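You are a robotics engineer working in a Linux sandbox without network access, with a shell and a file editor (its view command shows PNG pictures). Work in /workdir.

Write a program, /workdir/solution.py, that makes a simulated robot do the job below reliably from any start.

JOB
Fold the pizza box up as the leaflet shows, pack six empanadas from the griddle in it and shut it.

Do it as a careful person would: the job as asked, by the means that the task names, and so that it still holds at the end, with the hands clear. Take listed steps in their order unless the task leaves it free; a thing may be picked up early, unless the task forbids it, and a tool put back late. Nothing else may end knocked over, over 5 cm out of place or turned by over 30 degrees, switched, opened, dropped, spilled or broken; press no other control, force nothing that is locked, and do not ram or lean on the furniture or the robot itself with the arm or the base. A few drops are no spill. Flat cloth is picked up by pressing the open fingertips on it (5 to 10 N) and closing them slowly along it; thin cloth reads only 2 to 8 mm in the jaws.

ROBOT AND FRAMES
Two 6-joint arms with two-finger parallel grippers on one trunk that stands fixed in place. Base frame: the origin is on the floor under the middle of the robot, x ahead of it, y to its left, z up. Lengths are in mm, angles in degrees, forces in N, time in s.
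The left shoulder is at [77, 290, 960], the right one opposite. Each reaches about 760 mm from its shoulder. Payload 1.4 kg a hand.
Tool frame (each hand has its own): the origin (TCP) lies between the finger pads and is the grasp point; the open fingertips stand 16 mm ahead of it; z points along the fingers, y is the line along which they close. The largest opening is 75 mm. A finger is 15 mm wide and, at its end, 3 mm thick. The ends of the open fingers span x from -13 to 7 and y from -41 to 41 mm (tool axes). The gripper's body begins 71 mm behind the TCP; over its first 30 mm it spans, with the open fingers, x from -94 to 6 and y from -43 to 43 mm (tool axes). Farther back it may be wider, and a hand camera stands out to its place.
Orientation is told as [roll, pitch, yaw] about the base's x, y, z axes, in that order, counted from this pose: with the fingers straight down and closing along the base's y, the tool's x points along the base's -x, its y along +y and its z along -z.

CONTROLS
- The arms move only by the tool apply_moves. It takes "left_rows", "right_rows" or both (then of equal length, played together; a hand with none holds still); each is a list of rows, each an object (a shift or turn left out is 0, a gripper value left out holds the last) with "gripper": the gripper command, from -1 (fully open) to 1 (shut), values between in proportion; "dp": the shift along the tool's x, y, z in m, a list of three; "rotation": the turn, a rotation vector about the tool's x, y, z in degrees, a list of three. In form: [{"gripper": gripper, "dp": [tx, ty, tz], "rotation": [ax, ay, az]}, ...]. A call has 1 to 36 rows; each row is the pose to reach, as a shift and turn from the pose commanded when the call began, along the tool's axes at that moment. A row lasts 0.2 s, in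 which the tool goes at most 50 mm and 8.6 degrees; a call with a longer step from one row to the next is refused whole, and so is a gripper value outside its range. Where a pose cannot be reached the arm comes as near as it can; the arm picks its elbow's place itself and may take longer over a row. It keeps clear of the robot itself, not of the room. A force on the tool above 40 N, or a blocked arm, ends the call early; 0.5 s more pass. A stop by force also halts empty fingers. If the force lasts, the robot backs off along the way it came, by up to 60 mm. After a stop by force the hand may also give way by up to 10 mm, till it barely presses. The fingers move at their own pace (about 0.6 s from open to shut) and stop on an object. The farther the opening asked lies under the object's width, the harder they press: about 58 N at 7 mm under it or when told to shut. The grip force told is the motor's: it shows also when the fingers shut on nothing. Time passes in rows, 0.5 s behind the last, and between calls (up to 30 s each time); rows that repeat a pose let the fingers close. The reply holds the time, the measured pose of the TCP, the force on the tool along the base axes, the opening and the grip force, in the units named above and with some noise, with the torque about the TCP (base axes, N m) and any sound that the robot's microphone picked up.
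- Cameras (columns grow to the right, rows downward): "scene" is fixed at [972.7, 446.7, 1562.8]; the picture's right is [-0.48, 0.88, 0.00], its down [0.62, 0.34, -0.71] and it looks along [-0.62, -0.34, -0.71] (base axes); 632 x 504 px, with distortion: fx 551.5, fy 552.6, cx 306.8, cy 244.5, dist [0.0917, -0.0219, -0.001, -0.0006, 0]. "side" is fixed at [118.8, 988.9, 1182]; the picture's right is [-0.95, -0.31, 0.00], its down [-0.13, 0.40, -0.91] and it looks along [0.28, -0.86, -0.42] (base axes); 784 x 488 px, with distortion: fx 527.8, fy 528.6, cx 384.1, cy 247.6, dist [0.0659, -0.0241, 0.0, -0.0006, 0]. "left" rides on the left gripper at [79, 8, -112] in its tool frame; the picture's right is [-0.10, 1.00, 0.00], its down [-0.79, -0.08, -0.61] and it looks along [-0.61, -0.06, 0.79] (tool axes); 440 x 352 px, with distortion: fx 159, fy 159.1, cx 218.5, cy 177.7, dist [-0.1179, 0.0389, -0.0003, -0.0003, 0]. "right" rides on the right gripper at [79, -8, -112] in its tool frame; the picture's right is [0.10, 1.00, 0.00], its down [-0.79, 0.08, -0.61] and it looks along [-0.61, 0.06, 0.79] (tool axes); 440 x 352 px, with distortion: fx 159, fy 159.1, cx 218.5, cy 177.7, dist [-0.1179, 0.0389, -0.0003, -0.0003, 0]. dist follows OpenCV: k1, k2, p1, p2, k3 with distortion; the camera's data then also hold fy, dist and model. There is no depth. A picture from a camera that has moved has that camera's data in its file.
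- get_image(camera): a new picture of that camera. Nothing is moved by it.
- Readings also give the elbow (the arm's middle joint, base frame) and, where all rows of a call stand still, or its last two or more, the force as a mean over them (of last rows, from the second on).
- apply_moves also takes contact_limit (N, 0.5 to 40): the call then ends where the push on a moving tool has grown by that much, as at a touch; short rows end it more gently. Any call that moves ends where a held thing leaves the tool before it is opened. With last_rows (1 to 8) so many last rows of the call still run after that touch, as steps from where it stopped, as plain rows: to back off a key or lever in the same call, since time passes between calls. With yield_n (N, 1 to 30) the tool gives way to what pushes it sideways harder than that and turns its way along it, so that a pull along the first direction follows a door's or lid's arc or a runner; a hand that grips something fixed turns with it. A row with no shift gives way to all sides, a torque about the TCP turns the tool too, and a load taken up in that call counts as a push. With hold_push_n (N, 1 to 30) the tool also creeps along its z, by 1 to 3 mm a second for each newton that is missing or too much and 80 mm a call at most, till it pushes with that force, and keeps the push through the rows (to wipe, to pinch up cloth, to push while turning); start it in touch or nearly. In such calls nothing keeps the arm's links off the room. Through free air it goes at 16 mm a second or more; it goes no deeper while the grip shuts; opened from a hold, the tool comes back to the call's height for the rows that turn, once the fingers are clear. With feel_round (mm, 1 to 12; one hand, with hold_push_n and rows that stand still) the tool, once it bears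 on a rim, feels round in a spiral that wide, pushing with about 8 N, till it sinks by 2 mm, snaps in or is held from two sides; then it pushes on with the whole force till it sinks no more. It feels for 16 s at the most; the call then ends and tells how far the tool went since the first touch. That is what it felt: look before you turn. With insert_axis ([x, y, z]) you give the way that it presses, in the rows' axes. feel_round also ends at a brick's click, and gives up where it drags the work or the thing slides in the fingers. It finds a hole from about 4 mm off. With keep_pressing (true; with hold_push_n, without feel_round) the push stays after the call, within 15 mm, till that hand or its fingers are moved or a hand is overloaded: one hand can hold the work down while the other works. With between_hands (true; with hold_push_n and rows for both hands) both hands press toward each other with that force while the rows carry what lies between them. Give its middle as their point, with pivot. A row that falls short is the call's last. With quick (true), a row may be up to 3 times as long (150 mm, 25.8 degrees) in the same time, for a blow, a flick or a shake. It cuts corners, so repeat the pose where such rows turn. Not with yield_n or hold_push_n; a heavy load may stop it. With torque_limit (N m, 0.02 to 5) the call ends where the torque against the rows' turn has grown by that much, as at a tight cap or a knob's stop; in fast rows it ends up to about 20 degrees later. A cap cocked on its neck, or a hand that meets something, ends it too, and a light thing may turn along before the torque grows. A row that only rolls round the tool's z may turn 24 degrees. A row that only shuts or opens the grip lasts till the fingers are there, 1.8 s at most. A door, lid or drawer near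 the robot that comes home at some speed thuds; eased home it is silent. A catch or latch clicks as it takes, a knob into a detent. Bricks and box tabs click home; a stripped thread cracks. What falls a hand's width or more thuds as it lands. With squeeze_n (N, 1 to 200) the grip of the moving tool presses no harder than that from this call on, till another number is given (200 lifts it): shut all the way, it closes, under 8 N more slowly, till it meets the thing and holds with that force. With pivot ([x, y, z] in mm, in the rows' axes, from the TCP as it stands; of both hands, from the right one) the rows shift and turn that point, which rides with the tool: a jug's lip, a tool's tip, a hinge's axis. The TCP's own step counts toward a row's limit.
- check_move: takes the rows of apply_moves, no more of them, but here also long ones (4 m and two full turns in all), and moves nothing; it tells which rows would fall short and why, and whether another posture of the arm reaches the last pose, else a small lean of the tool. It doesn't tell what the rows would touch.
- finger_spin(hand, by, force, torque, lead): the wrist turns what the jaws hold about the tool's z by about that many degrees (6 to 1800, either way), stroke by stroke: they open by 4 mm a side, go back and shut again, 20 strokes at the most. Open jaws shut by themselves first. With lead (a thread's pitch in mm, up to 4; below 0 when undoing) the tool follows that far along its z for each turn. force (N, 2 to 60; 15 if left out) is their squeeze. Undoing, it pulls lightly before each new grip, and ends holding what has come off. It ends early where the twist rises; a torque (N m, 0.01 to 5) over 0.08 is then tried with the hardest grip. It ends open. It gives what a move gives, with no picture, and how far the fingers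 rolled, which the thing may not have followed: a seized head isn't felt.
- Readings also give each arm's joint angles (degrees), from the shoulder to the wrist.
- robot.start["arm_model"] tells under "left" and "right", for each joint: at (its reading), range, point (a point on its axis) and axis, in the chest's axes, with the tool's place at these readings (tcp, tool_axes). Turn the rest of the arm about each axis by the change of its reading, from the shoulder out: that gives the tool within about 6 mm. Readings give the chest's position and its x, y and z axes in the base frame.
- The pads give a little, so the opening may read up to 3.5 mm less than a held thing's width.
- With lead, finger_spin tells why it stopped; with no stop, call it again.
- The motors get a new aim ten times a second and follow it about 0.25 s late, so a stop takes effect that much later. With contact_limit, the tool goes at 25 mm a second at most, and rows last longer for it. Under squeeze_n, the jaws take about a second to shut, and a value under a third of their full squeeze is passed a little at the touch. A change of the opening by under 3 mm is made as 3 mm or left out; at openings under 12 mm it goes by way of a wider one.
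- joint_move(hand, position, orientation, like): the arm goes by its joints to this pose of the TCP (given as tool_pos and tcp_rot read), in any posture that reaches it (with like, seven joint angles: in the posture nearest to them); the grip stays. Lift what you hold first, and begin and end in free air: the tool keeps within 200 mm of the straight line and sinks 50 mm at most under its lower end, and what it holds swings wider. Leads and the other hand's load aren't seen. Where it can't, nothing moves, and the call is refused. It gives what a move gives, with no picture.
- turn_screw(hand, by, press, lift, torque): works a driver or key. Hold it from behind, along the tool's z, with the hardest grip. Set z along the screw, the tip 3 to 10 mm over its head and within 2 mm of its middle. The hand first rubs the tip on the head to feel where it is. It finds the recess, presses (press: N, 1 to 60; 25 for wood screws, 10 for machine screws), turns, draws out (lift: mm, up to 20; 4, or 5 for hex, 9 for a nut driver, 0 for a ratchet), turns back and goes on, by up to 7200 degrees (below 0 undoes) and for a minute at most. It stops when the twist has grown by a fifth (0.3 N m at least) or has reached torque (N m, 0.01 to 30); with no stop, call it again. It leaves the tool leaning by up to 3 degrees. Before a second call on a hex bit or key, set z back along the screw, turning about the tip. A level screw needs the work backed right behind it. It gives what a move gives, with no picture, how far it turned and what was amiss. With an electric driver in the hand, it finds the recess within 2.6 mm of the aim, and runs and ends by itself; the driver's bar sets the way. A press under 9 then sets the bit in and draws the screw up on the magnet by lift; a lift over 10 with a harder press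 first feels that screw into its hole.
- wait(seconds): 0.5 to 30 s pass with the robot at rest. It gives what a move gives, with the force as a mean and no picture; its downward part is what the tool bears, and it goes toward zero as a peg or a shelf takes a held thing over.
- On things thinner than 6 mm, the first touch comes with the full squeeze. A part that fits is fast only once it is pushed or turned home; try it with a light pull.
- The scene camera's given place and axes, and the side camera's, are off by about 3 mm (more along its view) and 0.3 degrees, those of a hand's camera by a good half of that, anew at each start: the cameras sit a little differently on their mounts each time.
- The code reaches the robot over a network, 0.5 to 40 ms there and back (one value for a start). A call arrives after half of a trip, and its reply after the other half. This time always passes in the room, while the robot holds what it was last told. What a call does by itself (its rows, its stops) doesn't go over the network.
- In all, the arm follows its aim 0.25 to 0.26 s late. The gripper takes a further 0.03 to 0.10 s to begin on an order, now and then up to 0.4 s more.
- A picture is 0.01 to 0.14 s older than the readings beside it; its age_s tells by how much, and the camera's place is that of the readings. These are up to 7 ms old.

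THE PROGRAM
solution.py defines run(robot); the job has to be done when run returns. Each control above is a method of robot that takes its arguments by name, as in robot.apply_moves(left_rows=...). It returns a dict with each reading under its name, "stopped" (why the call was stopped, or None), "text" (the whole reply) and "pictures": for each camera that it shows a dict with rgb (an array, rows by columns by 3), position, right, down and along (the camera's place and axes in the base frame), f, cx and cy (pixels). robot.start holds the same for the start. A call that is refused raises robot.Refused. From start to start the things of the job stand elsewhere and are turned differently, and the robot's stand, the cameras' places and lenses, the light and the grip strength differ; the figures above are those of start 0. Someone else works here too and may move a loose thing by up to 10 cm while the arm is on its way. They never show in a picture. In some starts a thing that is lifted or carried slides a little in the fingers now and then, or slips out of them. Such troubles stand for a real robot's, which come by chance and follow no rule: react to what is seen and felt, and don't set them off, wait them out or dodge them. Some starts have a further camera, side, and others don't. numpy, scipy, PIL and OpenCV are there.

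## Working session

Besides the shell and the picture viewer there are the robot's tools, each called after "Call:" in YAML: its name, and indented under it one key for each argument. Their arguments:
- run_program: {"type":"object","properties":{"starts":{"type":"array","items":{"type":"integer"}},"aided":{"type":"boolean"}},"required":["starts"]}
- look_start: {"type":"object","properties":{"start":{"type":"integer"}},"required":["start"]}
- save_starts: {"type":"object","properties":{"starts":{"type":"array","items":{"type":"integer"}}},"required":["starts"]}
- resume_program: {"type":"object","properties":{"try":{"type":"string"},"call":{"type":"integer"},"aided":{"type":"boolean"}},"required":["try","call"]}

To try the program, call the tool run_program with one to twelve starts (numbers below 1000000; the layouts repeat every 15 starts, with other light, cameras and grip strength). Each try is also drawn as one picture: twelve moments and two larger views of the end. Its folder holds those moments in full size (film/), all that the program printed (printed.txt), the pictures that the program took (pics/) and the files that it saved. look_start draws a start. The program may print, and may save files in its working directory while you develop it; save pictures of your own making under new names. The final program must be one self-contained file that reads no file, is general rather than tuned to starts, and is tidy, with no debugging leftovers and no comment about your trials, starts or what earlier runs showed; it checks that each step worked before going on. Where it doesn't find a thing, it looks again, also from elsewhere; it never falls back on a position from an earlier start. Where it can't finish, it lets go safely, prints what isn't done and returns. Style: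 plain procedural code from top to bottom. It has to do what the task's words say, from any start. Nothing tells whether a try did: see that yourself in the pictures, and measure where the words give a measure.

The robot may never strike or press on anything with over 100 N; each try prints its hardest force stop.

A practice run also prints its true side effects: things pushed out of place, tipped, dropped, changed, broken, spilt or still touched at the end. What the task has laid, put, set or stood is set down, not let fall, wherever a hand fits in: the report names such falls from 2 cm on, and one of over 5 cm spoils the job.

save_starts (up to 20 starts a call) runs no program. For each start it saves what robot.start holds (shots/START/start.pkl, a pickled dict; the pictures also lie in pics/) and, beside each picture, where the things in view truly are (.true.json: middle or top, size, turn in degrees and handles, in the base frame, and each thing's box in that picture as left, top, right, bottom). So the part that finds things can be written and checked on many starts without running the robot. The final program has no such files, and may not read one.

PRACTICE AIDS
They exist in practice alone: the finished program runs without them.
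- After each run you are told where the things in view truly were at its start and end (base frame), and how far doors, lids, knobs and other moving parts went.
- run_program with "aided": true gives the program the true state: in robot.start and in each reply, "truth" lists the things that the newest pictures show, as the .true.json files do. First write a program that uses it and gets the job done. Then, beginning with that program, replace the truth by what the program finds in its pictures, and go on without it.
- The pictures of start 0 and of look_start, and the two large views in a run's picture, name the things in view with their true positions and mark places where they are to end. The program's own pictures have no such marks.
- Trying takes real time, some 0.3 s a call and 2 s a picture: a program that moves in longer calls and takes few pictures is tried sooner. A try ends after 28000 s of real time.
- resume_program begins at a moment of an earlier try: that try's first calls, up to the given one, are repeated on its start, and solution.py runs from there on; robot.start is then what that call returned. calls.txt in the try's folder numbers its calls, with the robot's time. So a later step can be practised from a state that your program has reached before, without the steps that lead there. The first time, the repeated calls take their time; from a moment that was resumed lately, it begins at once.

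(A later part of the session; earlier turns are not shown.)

Call:
run_program:
  starts: [0,1,2,5,6,13]
  aided: true

```text
start 0: the program ran to its end; ended at 346 s after 181 calls; force stops 0; side effects: none; picture: runs/097_start0/film.png
truly, at the start (base frame, mm): pizza box middle [303.0, 180.0, 741.0], turned -2.0 degrees; empanada middle [557.0, -196.0, 757.0], turned -5.0 degrees; pizza box inside top [303.0, 182.0, 743.0], turned -2.0 degrees; empanada middle [454.0, -190.0, 757.0], turned 3.0 degrees; empanada middle [352.0, -185.0, 757.0], turned -8.0 degrees; empanada middle [356.0, -107.0, 757.0], turned 1.0 degrees; empanada middle [459.0, -112.0, 757.0], turned -6.0 degrees; empanada middle [562.0, -118.0, 757.0], turned 2.0 degrees; sponge middle [210.0, -540.0, 836.0], turned 0.0 degrees; pizza box front wall middle [299.0, 53.0, 741.0], turned to -0.0 degrees (shut 90.0, open 0.0); pizza box wall top middle [298.0, 24.0, 741.0], turned to -0.0 degrees (shut 90.0, open 0.0); pastry ball middle [280.0, -670.0, 836.0], turned 41.0 degrees; pastry ball middle [210.0, -670.0, 836.0], turned 83.0 degrees; pizza box right side middle [430.0, 176.0, 741.0], turned to 0.0 degrees (shut 90.0, open 0.0); pizza box inner wall middle [297.0, -5.0, 741.0], turned to 0.0 degrees (shut 90.0, open 0.0); pizza box right front ear middle [426.0, 49.0, 741.0], turned to -0.0 degrees (shut 90.0, open 0.0)
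truly, at the end (base frame, mm): pizza box middle [429.0, 235.0, 742.0], turned 2.0 degrees; empanada middle [557.0, -196.0, 757.0], turned -5.0 degrees; pizza box inside top [429.0, 236.0, 743.0], turned 2.0 degrees; empanada middle [454.0, -190.0, 757.0], turned 3.0 degrees; empanada middle [352.0, -185.0, 757.0], turned -8.0 degrees; empanada middle [356.0, -107.0, 757.0], turned 1.0 degrees; empanada middle [459.0, -112.0, 757.0], turned -6.0 degrees; empanada middle [562.0, -118.0, 757.0], turned 2.0 degrees; pizza box left side middle [323.0, 231.0, 767.0], turned to 79.7 degrees (shut 90.0, open 0.0); pizza box left back ear middle [318.0, 358.0, 767.0], turned to -0.3 degrees (shut 90.0, open 0.0); pizza box back wall middle [425.0, 362.0, 741.0], turned to -0.0 degrees (shut 90.0, open 0.0); sponge middle [210.0, -540.0, 836.0], turned 0.0 degrees; pizza box left front ear middle [328.0, 103.0, 767.0], turned to -0.4 degrees (shut 90.0, open 0.0); pizza box left lid wing middle [303.0, 483.0, 742.0], turned to 0.1 degrees (shut 90.0, open 0.0); pizza box right side middle [536.0, 239.0, 767.0], turned to 77.8 degrees (shut 90.0, open 0.0); pizza box right back ear middle [531.0, 365.0, 766.0], turned to -0.1 degrees (shut 90.0, open 0.0)
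truly, parts that move: pizza box front wall turns from 90 (shut) to 0 (open) degrees: -0 at the start, -0 to 2.1 on the way, 0 at the end; pizza box wall top turns from 90 (shut) to 0 (open) degrees: -0 at the start, -0 to 0.1 on the way, 0.1 at the end; pizza box right side turns from 90 (shut) to 0 (open) degrees: 0 at the start, 0 to 133.6 on the way, 77.8 at the end; pizza box inner wall turns from 90 (shut) to 0 (open) degrees: 0 at the start, 0 to 0 on the way, 0 at the end; pizza box right front ear turns from 90 (shut) to 0 (open) degrees: -0 at the start, -2.7 to -0 on the way, -1.4 at the end; pizza box left side turns from 90 (shut) to 0 (open) degrees: 0 at the start, 0 to 134.3 on the way, 79.7 at the end; pizza box back wall turns from 90 (shut) to 0 (open) degrees: -0 at the start, -2.4 to 0.4 on the way, -0 at the end; pizza box right back ear turns from 90 (shut) to 0 (open) degrees: 0 at the start, -0.1 to 0 on the way, -0.1 at the end

start 1: the program ran to its end; ended at 227 s after 130 calls; force stops 0; side effects: none; picture: runs/097_start1/film.png
truly, at the start (base frame, mm): pizza box middle [460.0, 87.0, 741.0], turned 2.0 degrees; empanada middle [479.0, -252.0, 757.0], turned -151.0 degrees; pizza box inside top [460.0, 88.0, 743.0], turned 2.0 degrees; empanada middle [510.0, -324.0, 757.0], turned -160.0 degrees; empanada middle [384.0, -292.0, 757.0], turned -159.0 degrees; empanada middle [415.0, -364.0, 757.0], turned -152.0 degrees; empanada middle [574.0, -211.0, 757.0], turned -162.0 degrees; empanada middle [605.0, -283.0, 757.0], turned -153.0 degrees; sponge middle [310.0, -640.0, 836.0], turned 0.0 degrees; kitchen scale middle [70.0, -700.0, 829.0], turned 180.0 degrees; pastry ball middle [310.0, -770.0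, 836.0], turned 83.0 degrees; pizza box left front ear middle [336.0, -44.0, 741.0], turned to -0.0 degrees (shut 90.0, open 0.0); pizza box left side middle [333.0, 83.0, 741.0], turned to 0.0 degrees (shut 90.0, open 0.0); pestle middle [190.0, -850.0, 890.0], turned 0.0 degrees; pastry ball middle [380.0, -770.0, 836.0], turned 41.0 degrees; pizza box front wall middle [463.0, -40.0, 741.0], turned to -0.0 degrees (shut 90.0, open 0.0)
truly, at the end (base frame, mm): pizza box middle [542.0, 85.0, 742.0], turned 2.0 degrees; empanada middle [479.0, -252.0, 757.0], turned -151.0 degrees; pizza box inside top [542.0, 87.0, 743.0], turned 2.0 degrees; empanada middle [510.0, -324.0, 757.0], turned -160.0 degrees; empanada middle [384.0, -292.0, 757.0], turned -159.0 degrees; empanada middle [415.0, -364.0, 757.0], turned -152.0 degrees; empanada middle [574.0, -211.0, 757.0], turned -162.0 degrees; empanada middle [605.0, -283.0, 757.0], turned -153.0 degrees; pizza box left side middle [429.0, 81.0, 764.0], turned to 62.6 degrees (shut 90.0, open 0.0); pizza box left back ear middle [424.0, 208.0, 764.0], turned to -0.1 degrees (shut 90.0, open 0.0); pizza box back wall middle [537.0, 213.0, 741.0], turned to -0.0 degrees (shut 90.0, open 0.0); pizza box left front ear middle [434.0, -46.0, 764.0], turned to -0.1 degrees (shut 90.0, open 0.0); pizza box left lid wing middle [416.0, 334.0, 742.0], turned to 0.1 degrees (shut 90.0, open 0.0); pizza box front wall middle [547.0, -42.0, 742.0], turned to 0.0 degrees (shut 90.0, open 0.0); pizza box lid middle [533.0, 335.0, 741.0], turned to -0.0 degrees (shut 90.0, open 0.0); sponge middle [310.0, -640.0, 836.0], turned 0.0 degrees
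truly, parts that move: pizza box left front ear turns from 90 (shut) to 0 (open) degrees: -0 at the start, -0.1 to -0 on the way, -0.1 at the end; pizza box left side turns from 90 (shut) to 0 (open) degrees: 0 at the start, 0 to 108.4 on the way, 62.6 at the end; pizza box front wall turns from 90 (shut) to 0 (open) degrees: -0 at the start, -0 to 0.1 on the way, 0 at the end; pizza box wall top turns from 90 (shut) to 0 (open) degrees: -0 at the start, -0 to -0 on the way, 0 at the end; pizza box inner wall turns from 90 (shut) to 0 (open) degrees: 0 at the start, 0 to 0 on the way, 0 at the end; pizza box left back ear turns from 90 (shut) to 0 (open) degrees: 0 at the start, -0.1 to 0 on the way, -0.1 at the end; pizza box back wall turns from 90 (shut) to 0 (open) degrees: -0 at the start, -0.1 to 0.1 on the way, -0 at the end; pizza box right side turns from 90 (shut) to 0 (open) degrees: 0 at the start, 0 to 1.3 on the way, 0.7 at the end
FAILED the left side does not stay up

start 2: the program ran to its end; ended at 342 s after 173 calls; force stops 0; side effects: none; picture: runs/097_start2/film.png
truly, at the start (base frame, mm): pizza box middle [396.0, 88.0, 741.0], turned 26.0 degrees; empanada middle [447.0, -205.0, 757.0], turned 10.0 degrees; pizza box inside top [395.0, 90.0, 743.0], turned 26.0 degrees; empanada middle [454.0, -283.0, 757.0], turned 3.0 degrees; empanada middle [242.0, -224.0, 757.0], turned 9.0 degrees; empanada middle [345.0, -214.0, 757.0], turned 2.0 degrees; empanada middle [351.0, -292.0, 757.0], turned 11.0 degrees; empanada middle [249.0, -301.0, 757.0], turned 0.0 degrees; pizza box left side middle [282.0, 31.0, 741.0], turned to 0.0 degrees (shut 90.0, open 0.0); griddle middle [348.0, -255.0, 745.0], turned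 -85.0 degrees; pizza box left front ear middle [339.0, -83.0, 741.0], turned to -0.0 degrees (shut 90.0, open 0.0); pizza box left back ear middle [226.0, 145.0, 741.0], turned to 0.0 degrees (shut 90.0, open 0.0); pizza box front wall middle [453.0, -26.0, 741.0], turned to -0.0 degrees (shut 90.0, open 0.0); pizza box wall top middle [465.0, -52.0, 741.0], turned to -0.0 degrees (shut 90.0, open 0.0); pizza box back wall middle [339.0, 202.0, 741.0], turned to -0.0 degrees (shut 90.0, open 0.0); pizza box inner wall middle [478.0, -77.0, 741.0], turned to 0.0 degrees (shut 90.0, open 0.0)
truly, at the end (base frame, mm): pizza box middle [453.0, 209.0, 742.0], turned 2.0 degrees; empanada middle [447.0, -205.0, 757.0], turned 10.0 degrees; pizza box inside top [453.0, 211.0, 743.0], turned 2.0 degrees; empanada middle [454.0, -283.0, 757.0], turned 3.0 degrees; empanada middle [242.0, -224.0, 757.0], turned 9.0 degrees; empanada middle [345.0, -214.0, 757.0], turned 2.0 degrees; empanada middle [351.0, -292.0, 757.0], turned 11.0 degrees; empanada middle [249.0, -301.0, 757.0], turned 0.0 degrees; pizza box left side middle [345.0, 205.0, 766.0], turned to 75.7 degrees (shut 90.0, open 0.0); pizza box left back ear middle [341.0, 332.0, 766.0], turned to -0.0 degrees (shut 90.0, open 0.0); pizza box back wall middle [449.0, 336.0, 741.0], turned to -0.0 degrees (shut 90.0, open 0.0); pizza box left front ear middle [350.0, 78.0, 766.0], turned to -0.0 degrees (shut 90.0, open 0.0); pizza box right side middle [559.0, 213.0, 767.0], turned to 79.0 degrees (shut 90.0, open 0.0); pizza box right back ear middle [555.0, 339.0, 766.0], turned to -1.1 degrees (shut 90.0, open 0.0); pizza box left lid wing middle [327.0, 458.0, 742.0], turned to 0.0 degrees (shut 90.0, open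 0.0); pizza box front wall middle [457.0, 82.0, 742.0], turned to 0.0 degrees (shut 90.0, open 0.0)
truly, parts that move: pizza box left side turns from 90 (shut) to 0 (open) degrees: 0 at the start, 0 to 130.9 on the way, 75.7 at the end; pizza box left front ear turns from 90 (shut) to 0 (open) degrees: -0 at the start, -0.1 to 0.3 on the way, -0 at the end; pizza box left back ear turns from 90 (shut) to 0 (open) degrees: 0 at the start, 0 to 0.2 on the way, -0 at the end; pizza box front wall turns from 90 (shut) to 0 (open) degrees: -0 at the start, -0.2 to 0.4 on the way, 0 at the end; pizza box wall top turns from 90 (shut) to 0 (open) degrees: -0 at the start, -0 to -0 on the way, 0 at the end; pizza box back wall turns from 90 (shut) to 0 (open) degrees: -0 at the start, -0.1 to 0.1 on the way, -0 at the end; pizza box inner wall turns from 90 (shut) to 0 (open) degrees: 0 at the start, 0 to 0 on the way, 0 at the end; pizza box right side turns from 90 (shut) to 0 (open) degrees: 0 at the start, 0 to 136 on the way, 79 at the end
FAILED the left side does not stay up

start 5: the program ran to its end; ended at 222 s after 125 calls; force stops 0; side effects: none; picture: runs/097_start5/film.png
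truly, at the start (base frame, mm): pizza box middle [398.0, 165.0, 741.0], turned -4.0 degrees; empanada middle [352.0, -120.0, 757.0], turned 154.0 degrees; pizza box inside top [398.0, 167.0, 743.0], turned -4.0 degrees; empanada middle [507.0, -276.0, 757.0], turned 160.0 degrees; empanada middle [446.0, -163.0, 757.0], turned 162.0 degrees; empanada middle [539.0, -205.0, 757.0], turned 151.0 degrees; empanada middle [413.0, -234.0, 757.0], turned 153.0 degrees; empanada middle [320.0, -191.0, 757.0], turned 161.0 degrees; pizza box left front ear middle [261.0, 48.0, 741.0], turned to -0.0 degrees (shut 90.0, open 0.0); pizza box front wall middle [388.0, 38.0, 741.0], turned to -0.0 degrees (shut 90.0, open 0.0); pizza box left side middle [271.0, 175.0, 741.0], turned to 0.0 degrees (shut 90.0, open 0.0); pizza box wall top middle [385.0, 9.0, 741.0], turned to -0.0 degrees (shut 90.0, open 0.0); pizza box inner wall middle [383.0, -19.0, 741.0], turned to -0.0 degrees (shut 90.0, open 0.0); griddle middle [430.0, -197.0, 745.0], turned 66.0 degrees; pizza box right front ear middle [514.0, 28.0, 741.0], turned to -0.0 degrees (shut 90.0, open 0.0); pizza box left back ear middle [281.0, 301.0, 741.0], turned to 0.0 degrees (shut 90.0, open 0.0)
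truly, at the end (base frame, mm): pizza box middle [348.0, 204.0, 742.0], turned 3.0 degrees; empanada middle [352.0, -120.0, 757.0], turned 154.0 degrees; pizza box inside top [348.0, 206.0, 743.0], turned 3.0 degrees; empanada middle [507.0, -276.0, 757.0], turned 160.0 degrees; empanada middle [446.0, -163.0, 757.0], turned 162.0 degrees; empanada middle [539.0, -205.0, 757.0], turned 151.0 degrees; empanada middle [413.0, -234.0, 757.0], turned 153.0 degrees; empanada middle [320.0, -191.0, 757.0], turned 161.0 degrees; pizza box right side middle [454.0, 209.0, 767.0], turned to 79.7 degrees (shut 90.0, open 0.0); pizza box right back ear middle [449.0, 336.0, 766.0], turned to -1.3 degrees (shut 90.0, open 0.0); pizza box right front ear middle [461.0, 82.0, 766.0], turned to -1.3 degrees (shut 90.0, open 0.0); sponge middle [210.0, -540.0, 836.0], turned 0.0 degrees; pizza box back wall middle [342.0, 331.0, 742.0], turned to 0.0 degrees (shut 90.0, open 0.0); pizza box front wall middle [354.0, 77.0, 742.0], turned to 0.0 degrees (shut 90.0, open 0.0); pizza box leaflet middle [676.0, 182.0, 873.0], turned -93.0 degrees; pizza box wall top middle [355.0, 48.0, 742.0], turned to -0.0 degrees (shut 90.0, open 0.0)
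truly, parts that move: pizza box left front ear turns from 90 (shut) to 0 (open) degrees: -0 at the start, -0.6 to -0 on the way, -0.5 at the end; pizza box front wall turns from 90 (shut) to 0 (open) degrees: -0 at the start, -0 to 0.1 on the way, 0 at the end; pizza box left side turns from 90 (shut) to 0 (open) degrees: 0 at the start, 0 to 134.5 on the way, 78.9 at the end; pizza box wall top turns from 90 (shut) to 0 (open) degrees: -0 at the start, -0 to -0 on the way, -0 at the end; pizza box inner wall turns from 90 (shut) to 0 (open) degrees: -0 at the start, -0 to -0 on the way, -0 at the end; pizza box right front ear turns from 90 (shut) to 0 (open) degrees: -0 at the start, -1.9 to 0.1 on the way, -1.3 at the end; pizza box left back ear turns from 90 (shut) to 0 (open) degrees: 0 at the start, -0.5 to 0 on the way, -0.5 at the end; pizza box right side turns from 90 (shut) to 0 (open) degrees: 0 at the start, 0 to 135.8 on the way, 79.7 at the end

start 6: the program ran to its end; ended at 291 s after 161 calls; force stops 0; side effects: none; picture: runs/097_start6/film.png
truly, at the start (base frame, mm): pizza box middle [408.0, 156.0, 741.0], turned 8.0 degrees; empanada middle [358.0, -203.0, 757.0], turned -6.0 degrees; pizza box inside top [408.0, 158.0, 743.0], turned 8.0 degrees; empanada middle [460.0, -205.0, 757.0], turned 5.0 degrees; empanada middle [359.0, -125.0, 757.0], turned 3.0 degrees; empanada middle [563.0, -207.0, 757.0], turned -3.0 degrees; empanada middle [462.0, -127.0, 757.0], turned -4.0 degrees; empanada middle [565.0, -129.0, 757.0], turned 4.0 degrees; pizza box left side middle [283.0, 138.0, 741.0], turned to 0.0 degrees (shut 90.0, open 0.0); pizza box left front ear middle [301.0, 12.0, 741.0], turned to -0.0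 degrees (shut 90.0, open 0.0); pizza box front wall middle [427.0, 30.0, 741.0], turned to -0.0 degrees (shut 90.0, open 0.0); pizza box wall top middle [431.0, 2.0, 741.0], turned to -0.0 degrees (shut 90.0, open 0.0); pizza box inner wall middle [435.0, -27.0, 741.0], turned to 0.0 degrees (shut 90.0, open 0.0); pizza box left back ear middle [265.0, 263.0, 741.0], turned to 0.0 degrees (shut 90.0, open 0.0); pizza box back wall middle [390.0, 282.0, 741.0], turned to -0.0 degrees (shut 90.0, open 0.0); griddle middle [461.0, -168.0, 745.0], turned -91.0 degrees
truly, at the end (base frame, mm): pizza box middle [457.0, 199.0, 742.0], turned 1.0 degrees; empanada middle [358.0, -203.0, 757.0], turned -6.0 degrees; pizza box inside top [457.0, 200.0, 743.0], turned 1.0 degrees; empanada middle [460.0, -205.0, 757.0], turned 5.0 degrees; empanada middle [359.0, -125.0, 757.0], turned 3.0 degrees; empanada middle [563.0, -207.0, 757.0], turned -3.0 degrees; empanada middle [462.0, -127.0, 757.0], turned -4.0 degrees; empanada middle [565.0, -129.0, 757.0], turned 4.0 degrees; pizza box left side middle [351.0, 196.0, 767.0], turned to 79.4 degrees (shut 90.0, open 0.0); pizza box left back ear middle [348.0, 323.0, 767.0], turned to -0.5 degrees (shut 90.0, open 0.0); pizza box back wall middle [455.0, 326.0, 741.0], turned to -0.0 degrees (shut 90.0, open 0.0); sponge middle [310.0, -540.0, 836.0], turned 0.0 degrees; pizza box left front ear middle [354.0, 69.0, 767.0], turned to -0.6 degrees (shut 90.0, open 0.0); pizza box left lid wing middle [335.0, 449.0, 742.0], turned to 0.0 degrees (shut 90.0, open 0.0); pizza box right side middle [564.0, 201.0, 767.0], turned to 79.7 degrees (shut 90.0, open 0.0); pizza box right back ear middle [561.0, 328.0, 766.0], turned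 to -1.0 degrees (shut 90.0, open 0.0)
truly, parts that move: pizza box left side turns from 90 (shut) to 0 (open) degrees: 0 at the start, 0 to 134.5 on the way, 79.4 at the end; pizza box left front ear turns from 90 (shut) to 0 (open) degrees: -0 at the start, -0.6 to 0.1 on the way, -0.6 at the end; pizza box front wall turns from 90 (shut) to 0 (open) degrees: -0 at the start, -0.1 to 0.2 on the way, 0 at the end; pizza box wall top turns from 90 (shut) to 0 (open) degrees: -0 at the start, -0 to -0 on the way, 0 at the end; pizza box inner wall turns from 90 (shut) to 0 (open) degrees: 0 at the start, 0 to 0 on the way, 0 at the end; pizza box left back ear turns from 90 (shut) to 0 (open) degrees: 0 at the start, -0.5 to 0.1 on the way, -0.5 at the end; pizza box back wall turns from 90 (shut) to 0 (open) degrees: -0 at the start, -0.2 to 0.6 on the way, -0 at the end; pizza box right side turns from 90 (shut) to 0 (open) degrees: 0 at the start, 0 to 137.2 on the way, 79.7 at the end

start 13: the program ran to its end; ended at 226 s after 118 calls; force stops 0; side effects: none; picture: runs/097_start13/film.png
truly, at the start (base frame, mm): pizza box middle [534.0, 131.0, 741.0], turned 20.0 degrees; empanada middle [402.0, -288.0, 757.0], turned -3.0 degrees; pizza box inside top [533.0, 133.0, 743.0], turned 20.0 degrees; empanada middle [505.0, -285.0, 757.0], turned 7.0 degrees; empanada middle [503.0, -207.0, 757.0], turned -2.0 degrees; empanada middle [606.0, -205.0, 757.0], turned 6.0 degrees; empanada middle [608.0, -283.0, 757.0], turned -1.0 degrees; empanada middle [400.0, -210.0, 757.0], turned 6.0 degrees; pizza box left side middle [414.0, 87.0, 741.0], turned to 0.0 degrees (shut 90.0, open 0.0); griddle middle [504.0, -248.0,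 745.0], turned -88.0 degrees; pizza box left back ear middle [370.0, 205.0, 741.0], turned to 0.0 degrees (shut 90.0, open 0.0); pizza box left front ear middle [459.0, -33.0, 741.0], turned to -0.0 degrees (shut 90.0, open 0.0); pizza box left lid wing middle [336.0, 327.0, 741.0], turned to 0.0 degrees (shut 90.0, open 0.0); pizza box back wall middle [489.0, 250.0, 741.0], turned to -0.0 degrees (shut 90.0, open 0.0); pizza box front wall middle [578.0, 12.0, 741.0], turned to -0.0 degrees (shut 90.0, open 0.0); pizza box wall top middle [588.0, -15.0, 741.0], turned to -0.0 degrees (shut 90.0, open 0.0)
truly, at the end (base frame, mm): pizza box middle [608.0, 160.0, 741.0], turned 13.0 degrees; empanada middle [402.0, -288.0, 757.0], turned -3.0 degrees; pizza box inside top [608.0, 161.0, 743.0], turned 13.0 degrees; empanada middle [505.0, -285.0, 757.0], turned 7.0 degrees; empanada middle [503.0, -207.0, 757.0], turned -2.0 degrees; empanada middle [606.0, -205.0, 757.0], turned 6.0 degrees; empanada middle [608.0, -283.0, 757.0], turned -1.0 degrees; empanada middle [400.0, -210.0, 757.0], turned 6.0 degrees; pizza box left side middle [498.0, 133.0, 764.0], turned to 61.0 degrees (shut 90.0, open 0.0); pizza box left back ear middle [468.0, 257.0, 764.0], turned to -0.0 degrees (shut 90.0, open 0.0); pizza box back wall middle [579.0, 284.0, 742.0], turned to 0.0 degrees (shut 90.0, open 0.0); pizza box left front ear middle [527.0, 9.0, 764.0], turned to -0.0 degrees (shut 90.0, open 0.0); pizza box left lid wing middle [436.0, 379.0, 742.0], turned to 0.0 degrees (shut 90.0, open 0.0); pizza box lid middle [551.0, 402.0, 741.0], turned to -0.0 degrees (shut 90.0, open 0.0); pizza box front wall middle [638.0, 36.0, 742.0], turned to 0.0 degrees (shut 90.0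, open 0.0); pizza box right side middle [732.0, 189.0, 742.0], turned to 0.6 degrees (shut 90.0, open 0.0)
truly, parts that move: pizza box left side turns from 90 (shut) to 0 (open) degrees: 0 at the start, 0 to 104.8 on the way, 61 at the end; pizza box left back ear turns from 90 (shut) to 0 (open) degrees: 0 at the start, 0 to 0 on the way, -0 at the end; pizza box left front ear turns from 90 (shut) to 0 (open) degrees: -0 at the start, -0 to -0 on the way, -0 at the end; pizza box left lid wing turns from 90 (shut) to 0 (open) degrees: 0 at the start, 0 to 0 on the way, 0 at the end; pizza box back wall turns from 90 (shut) to 0 (open) degrees: -0 at the start, -0 to 0.1 on the way, 0 at the end; pizza box front wall turns from 90 (shut) to 0 (open) degrees: -0 at the start, -0 to -0 on the way, 0 at the end; pizza box wall top turns from 90 (shut) to 0 (open) degrees: -0 at the start, -0 to -0 on the way, -0 at the end; pizza box inner wall turns from 90 (shut) to 0 (open) degrees: -0 at the start, -0 to -0 on the way, -0 at the end
FAILED the left side does not stay up
```

```bash
cd /workdir; ./sm 097 '^(>>|==|!!)' 120 22
```

```text
#### 097_start0
>> look t150/247 box 404,230,2 err [-1. -3. -0.]  
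== crack left side 
>> look t165/271 box 404,230,2 err [-1. -2. -0.]  
== raise_flap 0 0 left side 
>> look t177/290 box 426,231,2 err [-1. -2. -0.]  
== raise_flap 48 7 left side 
>> look t201/343 box 425,232,2 err [-1. -1. -0.]  
== squeeze 140 left side 
>> look t222/379 box 426,232,2 err [-0. -1. -0.]  
== squeeze 140 left side 
>> look t242/414 box 427,233,2 err [-0. -1. -0.]  
== squeeze 140 left side 
>> look t263/450 box 427,233,2 err [-1. -2. -0.]  
== squeeze 140 left side 
>> look t284/487 box 428,233,2 err [-0. -2. -0.]  
== squeeze 140 left side 
>> look t304/521 box 428,233,2 err [-1. -2. -0.]  
== squeeze 140 left side 
>> look t325/554 box 428,234,2 err [-1. -1.  0.]  
== squeeze 140 left side 
>> look t346/589 box 428,234,2 err [-1. -1.  0.]  
>> END t346/589 box 428,234,2 err [-1. -1.  0.]  
#### 097_start1
>> look t69/98 box 465,86,2 err [ 1. -0. -0.]  
== raise_flap 0 0 left side 
>> look t82/115 box 470,86,2 err [ 1. -0. -0.]  
== raise_flap 0 0 left side 
>> look t94/133 box 480,86,2 err [ 1.  0. -0.]  
== raise_flap 0 0 left side 
>> look t106/151 box 489,85,2 err [ 1. -0. -0.]  
== raise_flap 0 0 left side 
>> look t119/168 box 497,84,2 err [ 1.  0. -0.]  
== raise_flap 0 0 left side 
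>> look t132/187 box 504,85,2 err [ 1. -0.  0.]  
== raise_flap 0 0 left side 
>> look t145/204 box 512,84,2 err [1. 0. 0.]  
== raise_flap 0 0 left side 
>> look t158/225 box 532,84,2 err [1. 0. 0.]  
== raise_flap 48 7 left side 
>> look t182/281 box 532,86,2 err [0. 0. 0.]  
== squeeze 140 left side 
>> look t207/328 box 538,86,2 err [-0.  0.  0.]  
== squeeze 140 left side 
!!!! the left side does not stay up
>> END t227/366 box 538,86,2 err [-4.  1.  0.]  
#### 097_start13
>> look t183/321 box 617,161,14 err [ 4.  1. -0.]  
== squeeze 140 left side 
!! squeeze out of reach of the left arm
== back_off left 
>> look t194/335 box 616,162,13 err [5. 2. 0.]  
== squeeze 140 left side 
!! squeeze out of reach of the left arm
== back_off left 
>> look t202/346 box 616,160,13 err [6. 0. 0.]  
== squeeze 140 left side 
!! squeeze out of reach of the left arm
== back_off left 
>> look t211/358 box 615,161,13 err [5. 1. 0.]  
== squeeze 140 left side 
!! squeeze out of reach of the left arm
== back_off left 
>> look t220/370 box 615,161,13 err [5. 1. 0.]  
== squeeze 140 left side 
!! squeeze out of reach of the left arm
== back_off left 
!!!! the left side does not stay up
>> END t226/378 box 615,161,13 err [7. 1. 0.]  
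#### 097_start2
>> look t138/229 box 442,208,1 err [-4. -0. -1.]  
== raise_flap 48 7 left side 
>> look t162/278 box 437,208,2 err [-4. -1. -0.]  
== squeeze 140 left side 
>> look t183/312 box 438,208,2 err [-4. -1. -0.]  
== squeeze 140 left side 
>> look t203/348 box 440,209,2 err [-3. -1. -0.]  
== squeeze 140 left side 
>> look t223/386 box 440,209,2 err [-4. -0. -0.]  
== squeeze 140 left side 
>> look t243/423 box 442,209,2 err [-3. -0. -0.]  
== squeeze 140 left side 
>> look t264/461 box 443,209,2 err [-4. -0. -0.]  
== squeeze 140 left side 
>> look t284/500 box 445,209,2 err [-3.  0. -0.]  
== squeeze 140 left side 
>> look t304/535 box 447,208,2 err [-2. -1. -0.]  
== squeeze 140 left side 
>> look t325/570 box 449,208,2 err [-2. -1. -0.]  
== squeeze 140 left side 
!!!! the left side does not stay up
>> END t342/600 box 449,208,2 err [-4. -1. -0.]  
#### 097_start5
>> look t60/83 box 397,165,-4 err [1. 1. 1.]  
== crack left side 
>> look t75/105 box 404,163,-4 err [ 1.  0. -0.]  
== raise_flap 0 0 left side 
>> look t86/125 box 421,164,-3 err [ 1.  1. -0.]  
== raise_flap 48 7 left side 
>> look t110/173 box 420,164,-3 err [1. 1. 0.]  
== squeeze 140 left side 
>> look t131/209 box 421,164,-3 err [1. 1. 0.]  
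== squeeze 140 left side 
>> look t152/244 box 421,163,-3 err [0. 0. 0.]  
== bring_to [386. 207.   4.] 
== shove -1 [386. 207.   4.] 
>> look t166/266 box 390,207,4 err [ 1.  3. -0.]  
>> look t170/272 box 390,204,3 err [ 1.  0. -1.]  
== crack right side 
>> look t185/295 box 389,205,4 err [1. 1. 1.]  
== raise_flap 0 0 right side 
>> look t198/315 box 355,186,3 err [  2. -20.  -0.]  
== raise_flap 48 7 right side 
>> look t222/368 box 349,189,2 err [  1. -15.  -1.]  
>> END t222/368 box 349,189,2 err [  1. -15.  -1.]  
#### 097_start6
>> look t120/192 box 409,206,1 err [-2.  2. -0.]  
== crack left side 
>> look t134/214 box 406,206,1 err [-3.  3. -0.]  
== crack left side 
>> look t148/235 box 404,204,1 err [-3.  3. -0.]  
== crack left side 
>> look t162/256 box 402,202,1 err [-2.  3. -0.]  
== crack left side 
>> look t178/281 box 402,201,1 err [-3.  3.  1.]  
== crack left side 
>> look t192/304 box 413,200,1 err [-2.  3.  0.]  
== raise_flap 0 0 left side 
>> look t204/325 box 445,200,2 err [-2.  3.  1.]  
== raise_flap 48 7 left side 
>> look t228/372 box 452,201,2 err [-2.  4.  1.]  
== squeeze 140 left side 
>> look t249/408 box 454,202,2 err [-2.  4.  1.]  
== squeeze 140 left side 
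>> look t270/445 box 455,201,1 err [-2.  3.  0.]  
== squeeze 140 left side 
>> look t291/482 box 455,202,2 err [-2.  3.  1.]  
>> END t291/482 box 455,202,2 err [-2.  3.  1.]  
```

```bash
cd /workdir; grep -v '^\.' runs/097_start1/log.txt | cut -c1-150 | head -48; echo; grep -v '^\.' runs/097_start6/log.txt | cut -c1-150 | head -75
```

```text
>> find_blank t0/6 box 460,86,2 err [-0. -1. -0.]  box=(460,87,741,2,0)
MARK find_blank 0
>> calibrate t35/48 box 461,86,2 err [ 1. -1. -0.]  
MARK survey 23
>> look t40/54 box 461,85,1 err [ 1. -2. -1.]  
== crack left side 
29 fold_flap/crack:907 l[-162,59,1][-87,59,3] F[-2,1,-7] w75/0 
30 fold_flap/crack:909 l[-154,59,1][-89,59,3] F[4,0,-21] w65/12 box=(458,86,741,2,0)
31 fold_flap/crack:916 l[-133,58,24][-90,58,4] F[5,-1,-12] w48/0 box=(460,86,741,2,0) LS=7
32 fold_flap/crack:917 l[-153,59,67][-79,59,67] F[-6,2,1] w75/0 box=(460,86,742,2,0)
>> look t54/77 box 461,86,2 err [ 1. -0. -0.]  
== crack left side 
38 fold_flap/crack:907 l[-162,60,1][-88,60,3] F[2,-2,-7] w75/0 box=(460,86,741,2,0)
39 fold_flap/crack:909 l[-154,60,0][-90,60,3] F[4,-1,-21] w64/8 box=(458,86,741,2,0)
40 fold_flap/crack:916 l[-133,59,23][-92,58,3] F[4,0,-12] w46/0 box=(464,86,741,2,0) LS=12
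41 fold_flap/crack:917 l[-156,60,67][-81,60,67] F[-5,2,1] w75/0 box=(464,86,742,2,0)
>> look t69/98 box 465,86,2 err [ 1. -0. -0.]  
== raise_flap 0 0 left side 
47 fold_flap/raise_flap:934 l[-159,59,1][-85,59,4] F[1,-1,-3] w75/0 
48 fold_flap/raise_flap:937 l[-105,59,33] F[4,-3,0] w0/4 box=(469,86,742,2,0) LS=13
49 fold_flap/raise_flap:946 l[-151,61,71][-92,61,70] F[-3,0,2] w60/0 
>> look t82/115 box 470,86,2 err [ 1. -0. -0.]  
== raise_flap 0 0 left side 
55 fold_flap/raise_flap:934 l[-159,56,1][-84,57,5] F[2,0,-3] w75/0 
56 fold_flap/raise_flap:937 l[-107,57,35] F[10,-5,-2] w0/0 box=(479,86,742,2,0) LS=11
57 fold_flap/raise_flap:946 l[-152,60,73][-92,60,73] F[2,-1,1] w60/0 
>> look t94/133 box 480,86,2 err [ 1.  0. -0.]  
== raise_flap 0 0 left side 
63 fold_flap/raise_flap:934 l[-159,61,1][-84,61,4] F[-4,0,-3] w75/0 
64 fold_flap/raise_flap:937 l[-107,60,34] F[1,-1,0] w0/46 box=(488,85,742,2,0) LS=14
65 fold_flap/raise_flap:946 l[-152,62,71][-92,62,70] F[-4,1,2] w60/0 
>> look t106/151 box 489,85,2 err [ 1. -0. -0.]  
== raise_flap 0 0 left side 
71 fold_flap/raise_flap:934 l[-160,57,1][-85,57,4] F[-1,2,-3] w75/0 
72 fold_flap/raise_flap:937 l[-107,57,33] F[8,-3,-1] w0/1 box=(496,84,742,2,0) LS=11
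73 fold_flap/raise_flap:946 l[-153,60,72][-93,60,72] F[3,-1,2] w60/0 
>> look t119/168 box 497,84,2 err [ 1.  0. -0.]  
== raise_flap 0 0 left side 
79 fold_flap/raise_flap:934 l[-160,57,1][-86,57,5] F[5,-2,-3] w75/0 
80 fold_flap/raise_flap:937 l[-109,57,35] F[11,-5,-1] w0/46 box=(503,85,741,2,0) LS=9
81 fold_flap/raise_flap:946 l[-153,59,72][-93,59,72] F[3,-1,2] w60/0 
>> look t132/187 box 504,85,2 err [ 1. -0.  0.]  
== raise_flap 0 0 left side 
87 fold_flap/raise_flap:934 l[-161,58,1][-86,58,4] F[3,-2,-3] w75/0 
88 fold_flap/raise_flap:937 l[-109,56,37] F[8,-3,-2] w0/7 box=(511,84,742,2,0) LS=10
89 fold_flap/raise_flap:946 l[-153,59,74][-93,59,74] F[1,-1,0] w60/0 
>> look t145/204 box 512,84,2 err [1. 0. 0.]  
== raise_flap 0 0 left side 

>> find_blank t0/10 box 404,159,8 err [-4.  3.  0.]  box=(408,156,741,8,0)
MARK find_blank 0
>> calibrate t42/62 box 406,159,8 err [-2.  3.  0.]  
MARK survey 27
>> look t48/70 box 407,158,8 err [-1.  2.  0.]  
== crack right side 
33 fold_flap/crack:907 l[82,37,2][157,38,-1] F[28,-11,-5] w75/0 
34 fold_flap/crack:909 l[79,35,1][149,35,-2] F[6,-5,-21] w70/16 box=(409,156,741,8,0)
35 fold_flap/crack:916 l[75,38,0][135,38,25] F[-9,2,-18] w65/9 box=(408,156,741,8,0) RS=37
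36 fold_flap/crack:917 l[71,37,69][146,37,70] F[35,-16,6] w75/0 box=(407,155,742,8,0) RS=14
>> look t64/93 box 406,157,8 err [-1.  2.  0.]  
== raise_flap 0 0 right side 
42 fold_flap/raise_flap:934 l[81,40,3][155,40,-1] F[23,-9,-2] w75/0 
43 fold_flap/raise_flap:937 l[95,40,37][101,40,37] F[10,-5,-3] w6/28 box=(388,155,741,8,0) RS=69
44 fold_flap/raise_flap:946 l[90,38,74][150,39,74] F[26,-11,5] w60/0 box=(374,154,742,7,0) RS=31
>> look t77/113 box 373,156,7 err [-1.  2.  0.]  
== raise_flap 48 7 right side 
50 fold_flap/raise_flap:934 l[86,40,3][151,40,0] F[9,-4,-2] w65/0 box=(374,154,741,7,0)
51 fold_flap/raise_flap:937 l[99,37,22] F[-5,3,-4] w2/57 box=(374,152,741,7,0) RS=89
52 fold_flap/raise_flap:941 l[79,39,14] F[-2,4,-2] w2/57 box=(371,152,741,7,0) RS=137 RBE=-1 RFE=-1
53 fold_flap/raise_flap:943 RBE=-4 RFE=-4
54 fold_flap/raise_flap:945 l[96,38,23] F[9,-3,-1] w2/56 box=(371,150,742,7,0) RS=90 RBE=-1 RFE=-1
55 fold_flap/raise_flap:946 l[89,38,71][148,38,71] F[19,-7,4] w60/0 RS=81
>> look t102/163 box 369,151,7 err [-2.  1. -0.]  
== bring_to [414. 207.   0.] 
== shove 1 [414. 207.   0.] 
61 bring_to/shove:843 l[99,63,31] F[7,-4,-1] w2/30 box=(369,151,742,7,0) RS=90
62 bring_to/shove:846 l[138,103,99][178,98,98] F[10,-4,4] w40/0 box=(411,204,742,1,0) RS=81
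>> look t117/187 box 409,207,1 err [-2.  3. -0.]  
>> look t120/192 box 409,206,1 err [-2.  2. -0.]  
== crack left side 
72 fold_flap/crack:907 l[-163,58,0][-88,58,3] F[4,-1,-8] w75/0 box=(411,204,741,1,0)
73 fold_flap/crack:909 l[-160,58,0][-88,59,3] F[9,-5,-23] w72/14 box=(410,204,741,1,0)
74 fold_flap/crack:916 l[-115,58,12][-90,57,3] F[7,-2,-11] w27/0 box=(408,202,741,1,0) RS=80
75 fold_flap/crack:917 l[-155,59,67][-80,60,67] F[1,-3,3] w75/0 box=(409,203,742,1,0)
>> look t134/214 box 406,206,1 err [-3.  3. -0.]  
== crack left side 
81 fold_flap/crack:907 l[-163,58,1][-88,58,3] F[4,-1,-9] w74/0 box=(409,203,741,1,0)
82 fold_flap/crack:909 l[-159,57,0][-89,57,3] F[11,-3,-22] w70/9 box=(408,202,741,1,0)
83 fold_flap/crack:916 l[-114,57,12][-89,56,3] F[3,-2,-10] w26/0 box=(406,201,741,1,0)
84 fold_flap/crack:917 l[-153,57,69][-79,57,70] F[-3,-1,1] w75/0 box=(407,201,742,1,0)
>> look t148/235 box 404,204,1 err [-3.  3. -0.]  
== crack left side 
90 fold_flap/crack:907 l[-163,57,0][-88,57,3] F[6,0,-9] w75/0 box=(407,201,741,1,0)
91 fold_flap/crack:909 l[-157,55,0][-89,55,3] F[11,-2,-22] w68/16 box=(406,201,741,1,0)
92 fold_flap/crack:916 l[-111,55,12][-90,54,3] F[5,-1,-10] w23/0 box=(404,199,741,1,0)
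93 fold_flap/crack:917 l[-153,54,69][-79,54,69] F[-4,2,2] w75/0 box=(404,199,742,1,0)
>> look t162/256 box 402,202,1 err [-2.  3. -0.]  
== crack left side 
99 fold_flap/crack:907 l[-160,60,1][-86,60,3] F[0,-4,-8] w75/0 box=(404,199,741,1,0)
100 fold_flap/crack:909 l[-154,60,0][-86,60,3] F[10,-5,-22] w68/17 
101 fold_flap/crack:916 l[-117,58,15][-87,57,3] F[6,0,-11] w33/0 box=(404,198,741,0,0) LS=8
102 fold_flap/crack:917 l[-148,60,69][-74,60,70] F[-8,0,1] w75/0 box=(405,198,742,0,0)
>> look t178/281 box 402,201,1 err [-3.  3.  1.]  
== crack left side 
108 fold_flap/crack:907 l[-165,59,1][-90,60,3] F[7,-2,-9] w74/0 box=(405,198,741,0,0)
109 fold_flap/crack:909 l[-155,58,-1][-91,58,3] F[10,-1,-21] w64/18 box=(404,198,741,0,0)
110 fold_flap/crack:916 l[-131,56,21][-92,56,3] F[11,-1,-12] w43/0 box=(415,197,741,1,0) LS=14
111 fold_flap/crack:917 l[-158,57,68][-83,57,68] F[0,2,2] w75/0 
>> look t192/304 box 413,200,1 err [-2.  3.  0.]  
== raise_flap 0 0 left side 
117 fold_flap/raise_flap:934 l[-160,57,1][-85,56,4] F[2,2,-4] w75/0 
118 fold_flap/raise_flap:937 l[-91,56,40] F[-1,1,-2] w2/33 box=(433,197,742,1,0) LS=84
119 fold_flap/raise_flap:946 l[-151,59,71][-91,58,71] F[-2,3,5] w60/0 box=(447,197,742,1,0) LS=40
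>> look t204/325 box 445,200,2 err [-2.  3.  1.]  
== raise_flap 48 7 left side 
125 fold_flap/raise_flap:934 l[-146,58,11][-92,58,12] F[-3,1,-3] w54/0 
126 fold_flap/raise_flap:937 l[-100,59,28] F[1,0,-2] w2/57 box=(452,197,743,1,1) LS=88
127 fold_flap/raise_flap:941 l[-82,58,22] F[1,0,-3] w2/57 box=(455,197,741,1,0) LS=124
128 fold_flap/raise_flap:943 
129 fold_flap/raise_flap:945 l[-97,58,26] F[-9,1,-1] w2/56 box=(454,198,742,1,1) LS=90 BW=1
130 fold_flap/raise_flap:946 l[-150,61,73][-91,61,72] F[-2,-2,2] w59/0 box=(454,197,742,1,0) LS=72 BW=0
>> look t228/372 box 452,201,2 err [-2.  4.  1.]  
== squeeze 140 left side 
136 fold_flap/squeeze:955 l[-130,58,10][-56,58,3] F[7,-1,-12] w74/0 box=(454,197,741,1,0)
```

```bash
cd /workdir; for s in 6 2 0; do grep -v '^\.' runs/097_start$s/log.txt | cut -c1-150 | grep -A5 '== squeeze' | head -12; done; grep -v '^\.' runs/097_start13/log.txt | cut -c1-150 | head -44 | tail -40; tail -32 runs/097_start5/log.txt | cut -c1-140
```

```text
== squeeze 140 left side 
136 fold_flap/squeeze:955 l[-130,58,10][-56,58,3] F[7,-1,-12] w74/0 box=(454,197,741,1,0)
137 fold_flap/squeeze:963 l[-88,57,20][-59,57,2] F[10,-1,-14] w34/0 box=(455,197,741,1,0) LS=122
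138 fold_flap/squeeze:964 LS=126
139 fold_flap/squeeze:966 l[-124,60,91][-50,60,78] F[-2,0,0] w75/0 box=(456,198,742,1,0) LS=74
>> look t249/408 box 454,202,2 err [-2.  4.  1.]  
== squeeze 140 left side 
145 fold_flap/squeeze:955 l[-128,57,10][-54,57,3] F[4,0,-11] w75/0 box=(456,198,741,1,0)
146 fold_flap/squeeze:963 l[-87,56,20][-58,55,2] F[9,0,-14] w33/2 box=(457,198,741,1,0) LS=125
147 fold_flap/squeeze:964 
148 fold_flap/squeeze:966 l[-127,59,91][-54,59,79] F[8,-2,0] w75/0 box=(457,198,742,1,0) LS=74
>> look t270/445 box 455,201,1 err [-2.  3.  0.]  
== squeeze 140 left side 
98 fold_flap/squeeze:955 l[-131,59,11][-56,59,3] F[-1,1,-12] w75/0 box=(441,209,741,2,0)
99 fold_flap/squeeze:963 l[-94,58,21][-67,58,2] F[-1,1,-11] w33/0 LS=116
100 fold_flap/squeeze:964 
101 fold_flap/squeeze:966 l[-129,61,91][-55,61,75] F[-12,2,0] w75/0 box=(442,209,741,2,0) LS=76
>> look t183/312 box 438,208,2 err [-4. -1. -0.]  
== squeeze 140 left side 
107 fold_flap/squeeze:955 l[-131,59,11][-56,59,3] F[-3,2,-11] w75/0 
108 fold_flap/squeeze:963 l[-93,58,21][-65,58,2] F[2,0,-12] w33/0 LS=117
109 fold_flap/squeeze:964 
110 fold_flap/squeeze:966 l[-128,62,91][-54,63,76] F[-10,0,0] w75/0 box=(443,210,742,2,0) LS=76
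>> look t203/348 box 440,209,2 err [-3. -1. -0.]  
== squeeze 140 left side 
120 fold_flap/squeeze:955 l[-127,59,10][-52,59,2] F[-3,0,-11] w74/0 box=(426,233,741,2,0)
121 fold_flap/squeeze:963 l[-85,59,20][-58,59,2] F[-4,0,-12] w33/0 LS=127
122 fold_flap/squeeze:964 
123 fold_flap/squeeze:966 l[-124,60,88][-51,61,75] F[-8,0,2] w74/0 box=(426,233,742,2,0) LS=78
>> look t222/379 box 426,232,2 err [-0. -1. -0.]  
== squeeze 140 left side 
129 fold_flap/squeeze:955 l[-128,60,10][-54,60,3] F[0,0,-11] w74/0 box=(426,233,741,2,0)
130 fold_flap/squeeze:963 l[-87,58,20][-61,58,2] F[-8,1,-11] w32/0 box=(427,233,741,2,0) LS=124
131 fold_flap/squeeze:964 
132 fold_flap/squeeze:966 l[-124,61,90][-51,62,76] F[-8,-1,0] w74/0 box=(427,234,742,2,0) LS=78
>> look t242/414 box 427,233,2 err [-0. -1. -0.]  
>> look t46/68 box 539,130,20 err [ 5. -1.  0.]  
== crack left side 
31 fold_flap/crack:907 l[-163,60,0][-88,60,3] F[7,-8,-7] w75/0 
32 fold_flap/crack:909 l[-158,61,0][-91,61,2] F[11,-9,-22] w66/3 box=(531,130,741,20,0)
33 fold_flap/crack:916 l[-126,60,17][-91,59,2] F[11,-8,-13] w38/0 box=(532,129,741,20,0) LS=9
34 fold_flap/crack:917 l[-158,60,68][-83,60,68] F[1,-1,1] w75/0 box=(532,130,742,20,0)
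>> look t63/92 box 538,131,21 err [6. 1. 1.]  
== raise_flap 0 0 left side 
40 fold_flap/raise_flap:934 l[-159,61,1][-84,61,4] F[2,-6,-3] w75/0 
41 fold_flap/raise_flap:937 l[-101,62,37][-94,62,37] F[9,-11,-1] w7/30 box=(559,139,742,20,0) LS=58
42 fold_flap/raise_flap:946 l[-148,66,73][-88,66,74] F[7,-12,2] w60/0 box=(570,144,742,20,0) LS=28
>> look t76/111 box 576,145,21 err [6. 1. 1.] LS 23(28) 
== raise_flap 0 0 left side 
48 fold_flap/raise_flap:934 l[-158,59,1][-87,59,3] F[-2,2,-3] w71/0 box=(570,144,741,20,0)
49 fold_flap/raise_flap:937 l[-105,55,26] F[5,-2,-2] w2/54 box=(570,139,741,20,0) LS=89
50 fold_flap/raise_flap:946 l[-150,62,69][-90,62,69] F[-9,7,1] w60/0 box=(578,145,742,19,0) LS=43
>> look t86/125 box 583,148,19 err [5. 3. 0.]  
== raise_flap 48 7 left side 
54 fold_flap/raise_flap:934 l[-148,60,15][-97,60,16] F[6,-6,-2] w51/0 
55 fold_flap/raise_flap:937 l[-111,58,26][-105,58,26] F[34,-26,0] w6/4 box=(579,140,742,19,0) LS=79 stopped in row 10 (left hand): the held thing left
56 fold_flap/raise_flap:937 l[-102,60,28] F[0,1,-2] w2/54 r[-505,-494,228][-480,-423,228] F[1,0,0] w75/0 box=(580,142,744,19,1) LS=88
57 fold_flap/raise_flap:941 l[-94,60,25] F[-16,12,-4] w2/54 box=(581,142,742,19,0) LS=105
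58 fold_flap/raise_flap:943 
59 fold_flap/raise_flap:945 l[-101,60,24] F[-10,8,-2] w2/54 box=(580,143,742,19,0) LS=90
60 fold_flap/raise_flap:946 l[-154,63,73][-94,63,72] F[8,-8,2] w60/0 box=(581,143,742,18,0) LS=61
>> look t109/176 box 587,146,19 err [6. 3. 1.]  
== squeeze 140 left side 
64 fold_flap/squeeze:955 l[-133,60,9][-58,60,2] F[-14,11,-10] w75/0 box=(581,143,741,18,0)
65 fold_flap/squeeze:963 l[-99,58,10][-60,59,1] F[-108,81,-19] w40/9 box=(580,143,741,18,0) LS=104
66 fold_flap/squeeze:964 box=(581,143,741,18,0)
!! squeeze out of reach of the left arm
== back_off left 
67 fold_flap/back_off:815 l[-112,61,45][-49,61,31] F[560,-390,89] w65/0 box=(585,150,742,16,0) LS=69
>> look t128/214 box 592,151,16 err [7. 1. 0.]  
== squeeze 140 left side 
71 fold_flap/squeeze:955 l[-133,58,8][-59,58,2] F[-15,11,-10] w75/0 box=(585,150,741,16,0)
72 fold_flap/squeeze:963 l[-97,58,8][-74,58,2] F[-95,61,-19] w24/9 box=(587,150,741,16,0) LS=105
73 fold_flap/squeeze:964 box=(588,150,741,16,0) LS=104
!! squeeze out of reach of the left arm
== back_off left 
.  fit left 104 78/83 [388.9 204.2 740.9   3.4]
.  fit left 106 63/69 [389.  205.1 740.8   3.5]
>> look t185/295 box 389,205,4 err [1. 1. 1.]  
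== raise_flap 0 0 right side 
.107 raise_flap/travel:932 l[87,41,70][162,41,70] F[-3,1,0] w75/0 
108 fold_flap/raise_flap:934 l[83,40,6][158,40,1] F[-9,3,-4] w75/0 
109 fold_flap/raise_flap:937 l[96,40,39][101,40,39] F[-18,4,-5] w6/39 box=(369,206,741,3,0) RS=69
110 fold_flap/raise_flap:946 l[91,38,71][151,38,71] F[-11,3,0] w60/0 box=(353,206,742,3,0) RS=32
.111 look/travel:744 l[-46,43,86][29,43,86] F[0,-3,-1] w75/0 
.113 look/travel:744 l[68,41,81][143,41,81] F[10,-3,-1] w75/0 
.  fit left 112 25/48 [356.  187.  740.8   3.1]
.  fit left 114 30/40 [356.  186.3 740.8   3. ]
.  fit left 112 50/89 [354.8 187.3 740.8   2.5]
.  fit left 114 48/71 [355.1 186.4 740.8   2.6]
>> look t198/315 box 355,186,3 err [  2. -20.  -0.]  
== raise_flap 48 7 right side 
.115 raise_flap/travel:932 l[88,42,64][155,42,64] F[-7,1,2] w67/0 
116 fold_flap/raise_flap:934 l[87,40,5][154,40,1] F[-5,1,-3] w67/0 
117 fold_flap/raise_flap:937 l[94,41,16] F[-9,2,-1] w2/54 box=(347,208,741,3,0) RS=88 RBE=0
118 fold_flap/raise_flap:941 l[76,42,10] F[-3,-1,-4] w2/54 box=(341,207,742,3,0) RS=136 RBE=-1
119 fold_flap/raise_flap:943 box=(341,207,741,3,0) RFE=-2 RBE=-2
120 fold_flap/raise_flap:945 l[94,40,23] F[12,-3,-1] w2/54 box=(348,204,745,3,2) RFE=-1 RS=88 RBE=-1
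121 fold_flap/raise_flap:946 l[91,39,75][150,40,75] F[10,-3,1] w60/0 box=(348,204,742,3,0) RS=80
.122 look/travel:744 l[-44,38,84][31,39,84] F[-4,2,0] w75/0 LFE=0
.124 look/travel:744 l[70,37,79][145,37,79] F[2,1,-1] w75/0 
.  fit left 123 22/42 [350.3 187.2 740.8   3.1]
.  fit left 125 25/34 [350.3 187.2 740.8   3.1]
.  fit left 123 34/56 [349.7 188.9 740.8   2.4]
.  fit left 125 40/45 [349.5 188.9 740.8   2.4]
>> look t222/368 box 349,189,2 err [  1. -15.  -1.]  
MARK fold_sides 125
>> END t222/368 box 349,189,2 err [  1. -15.  -1.]  
```

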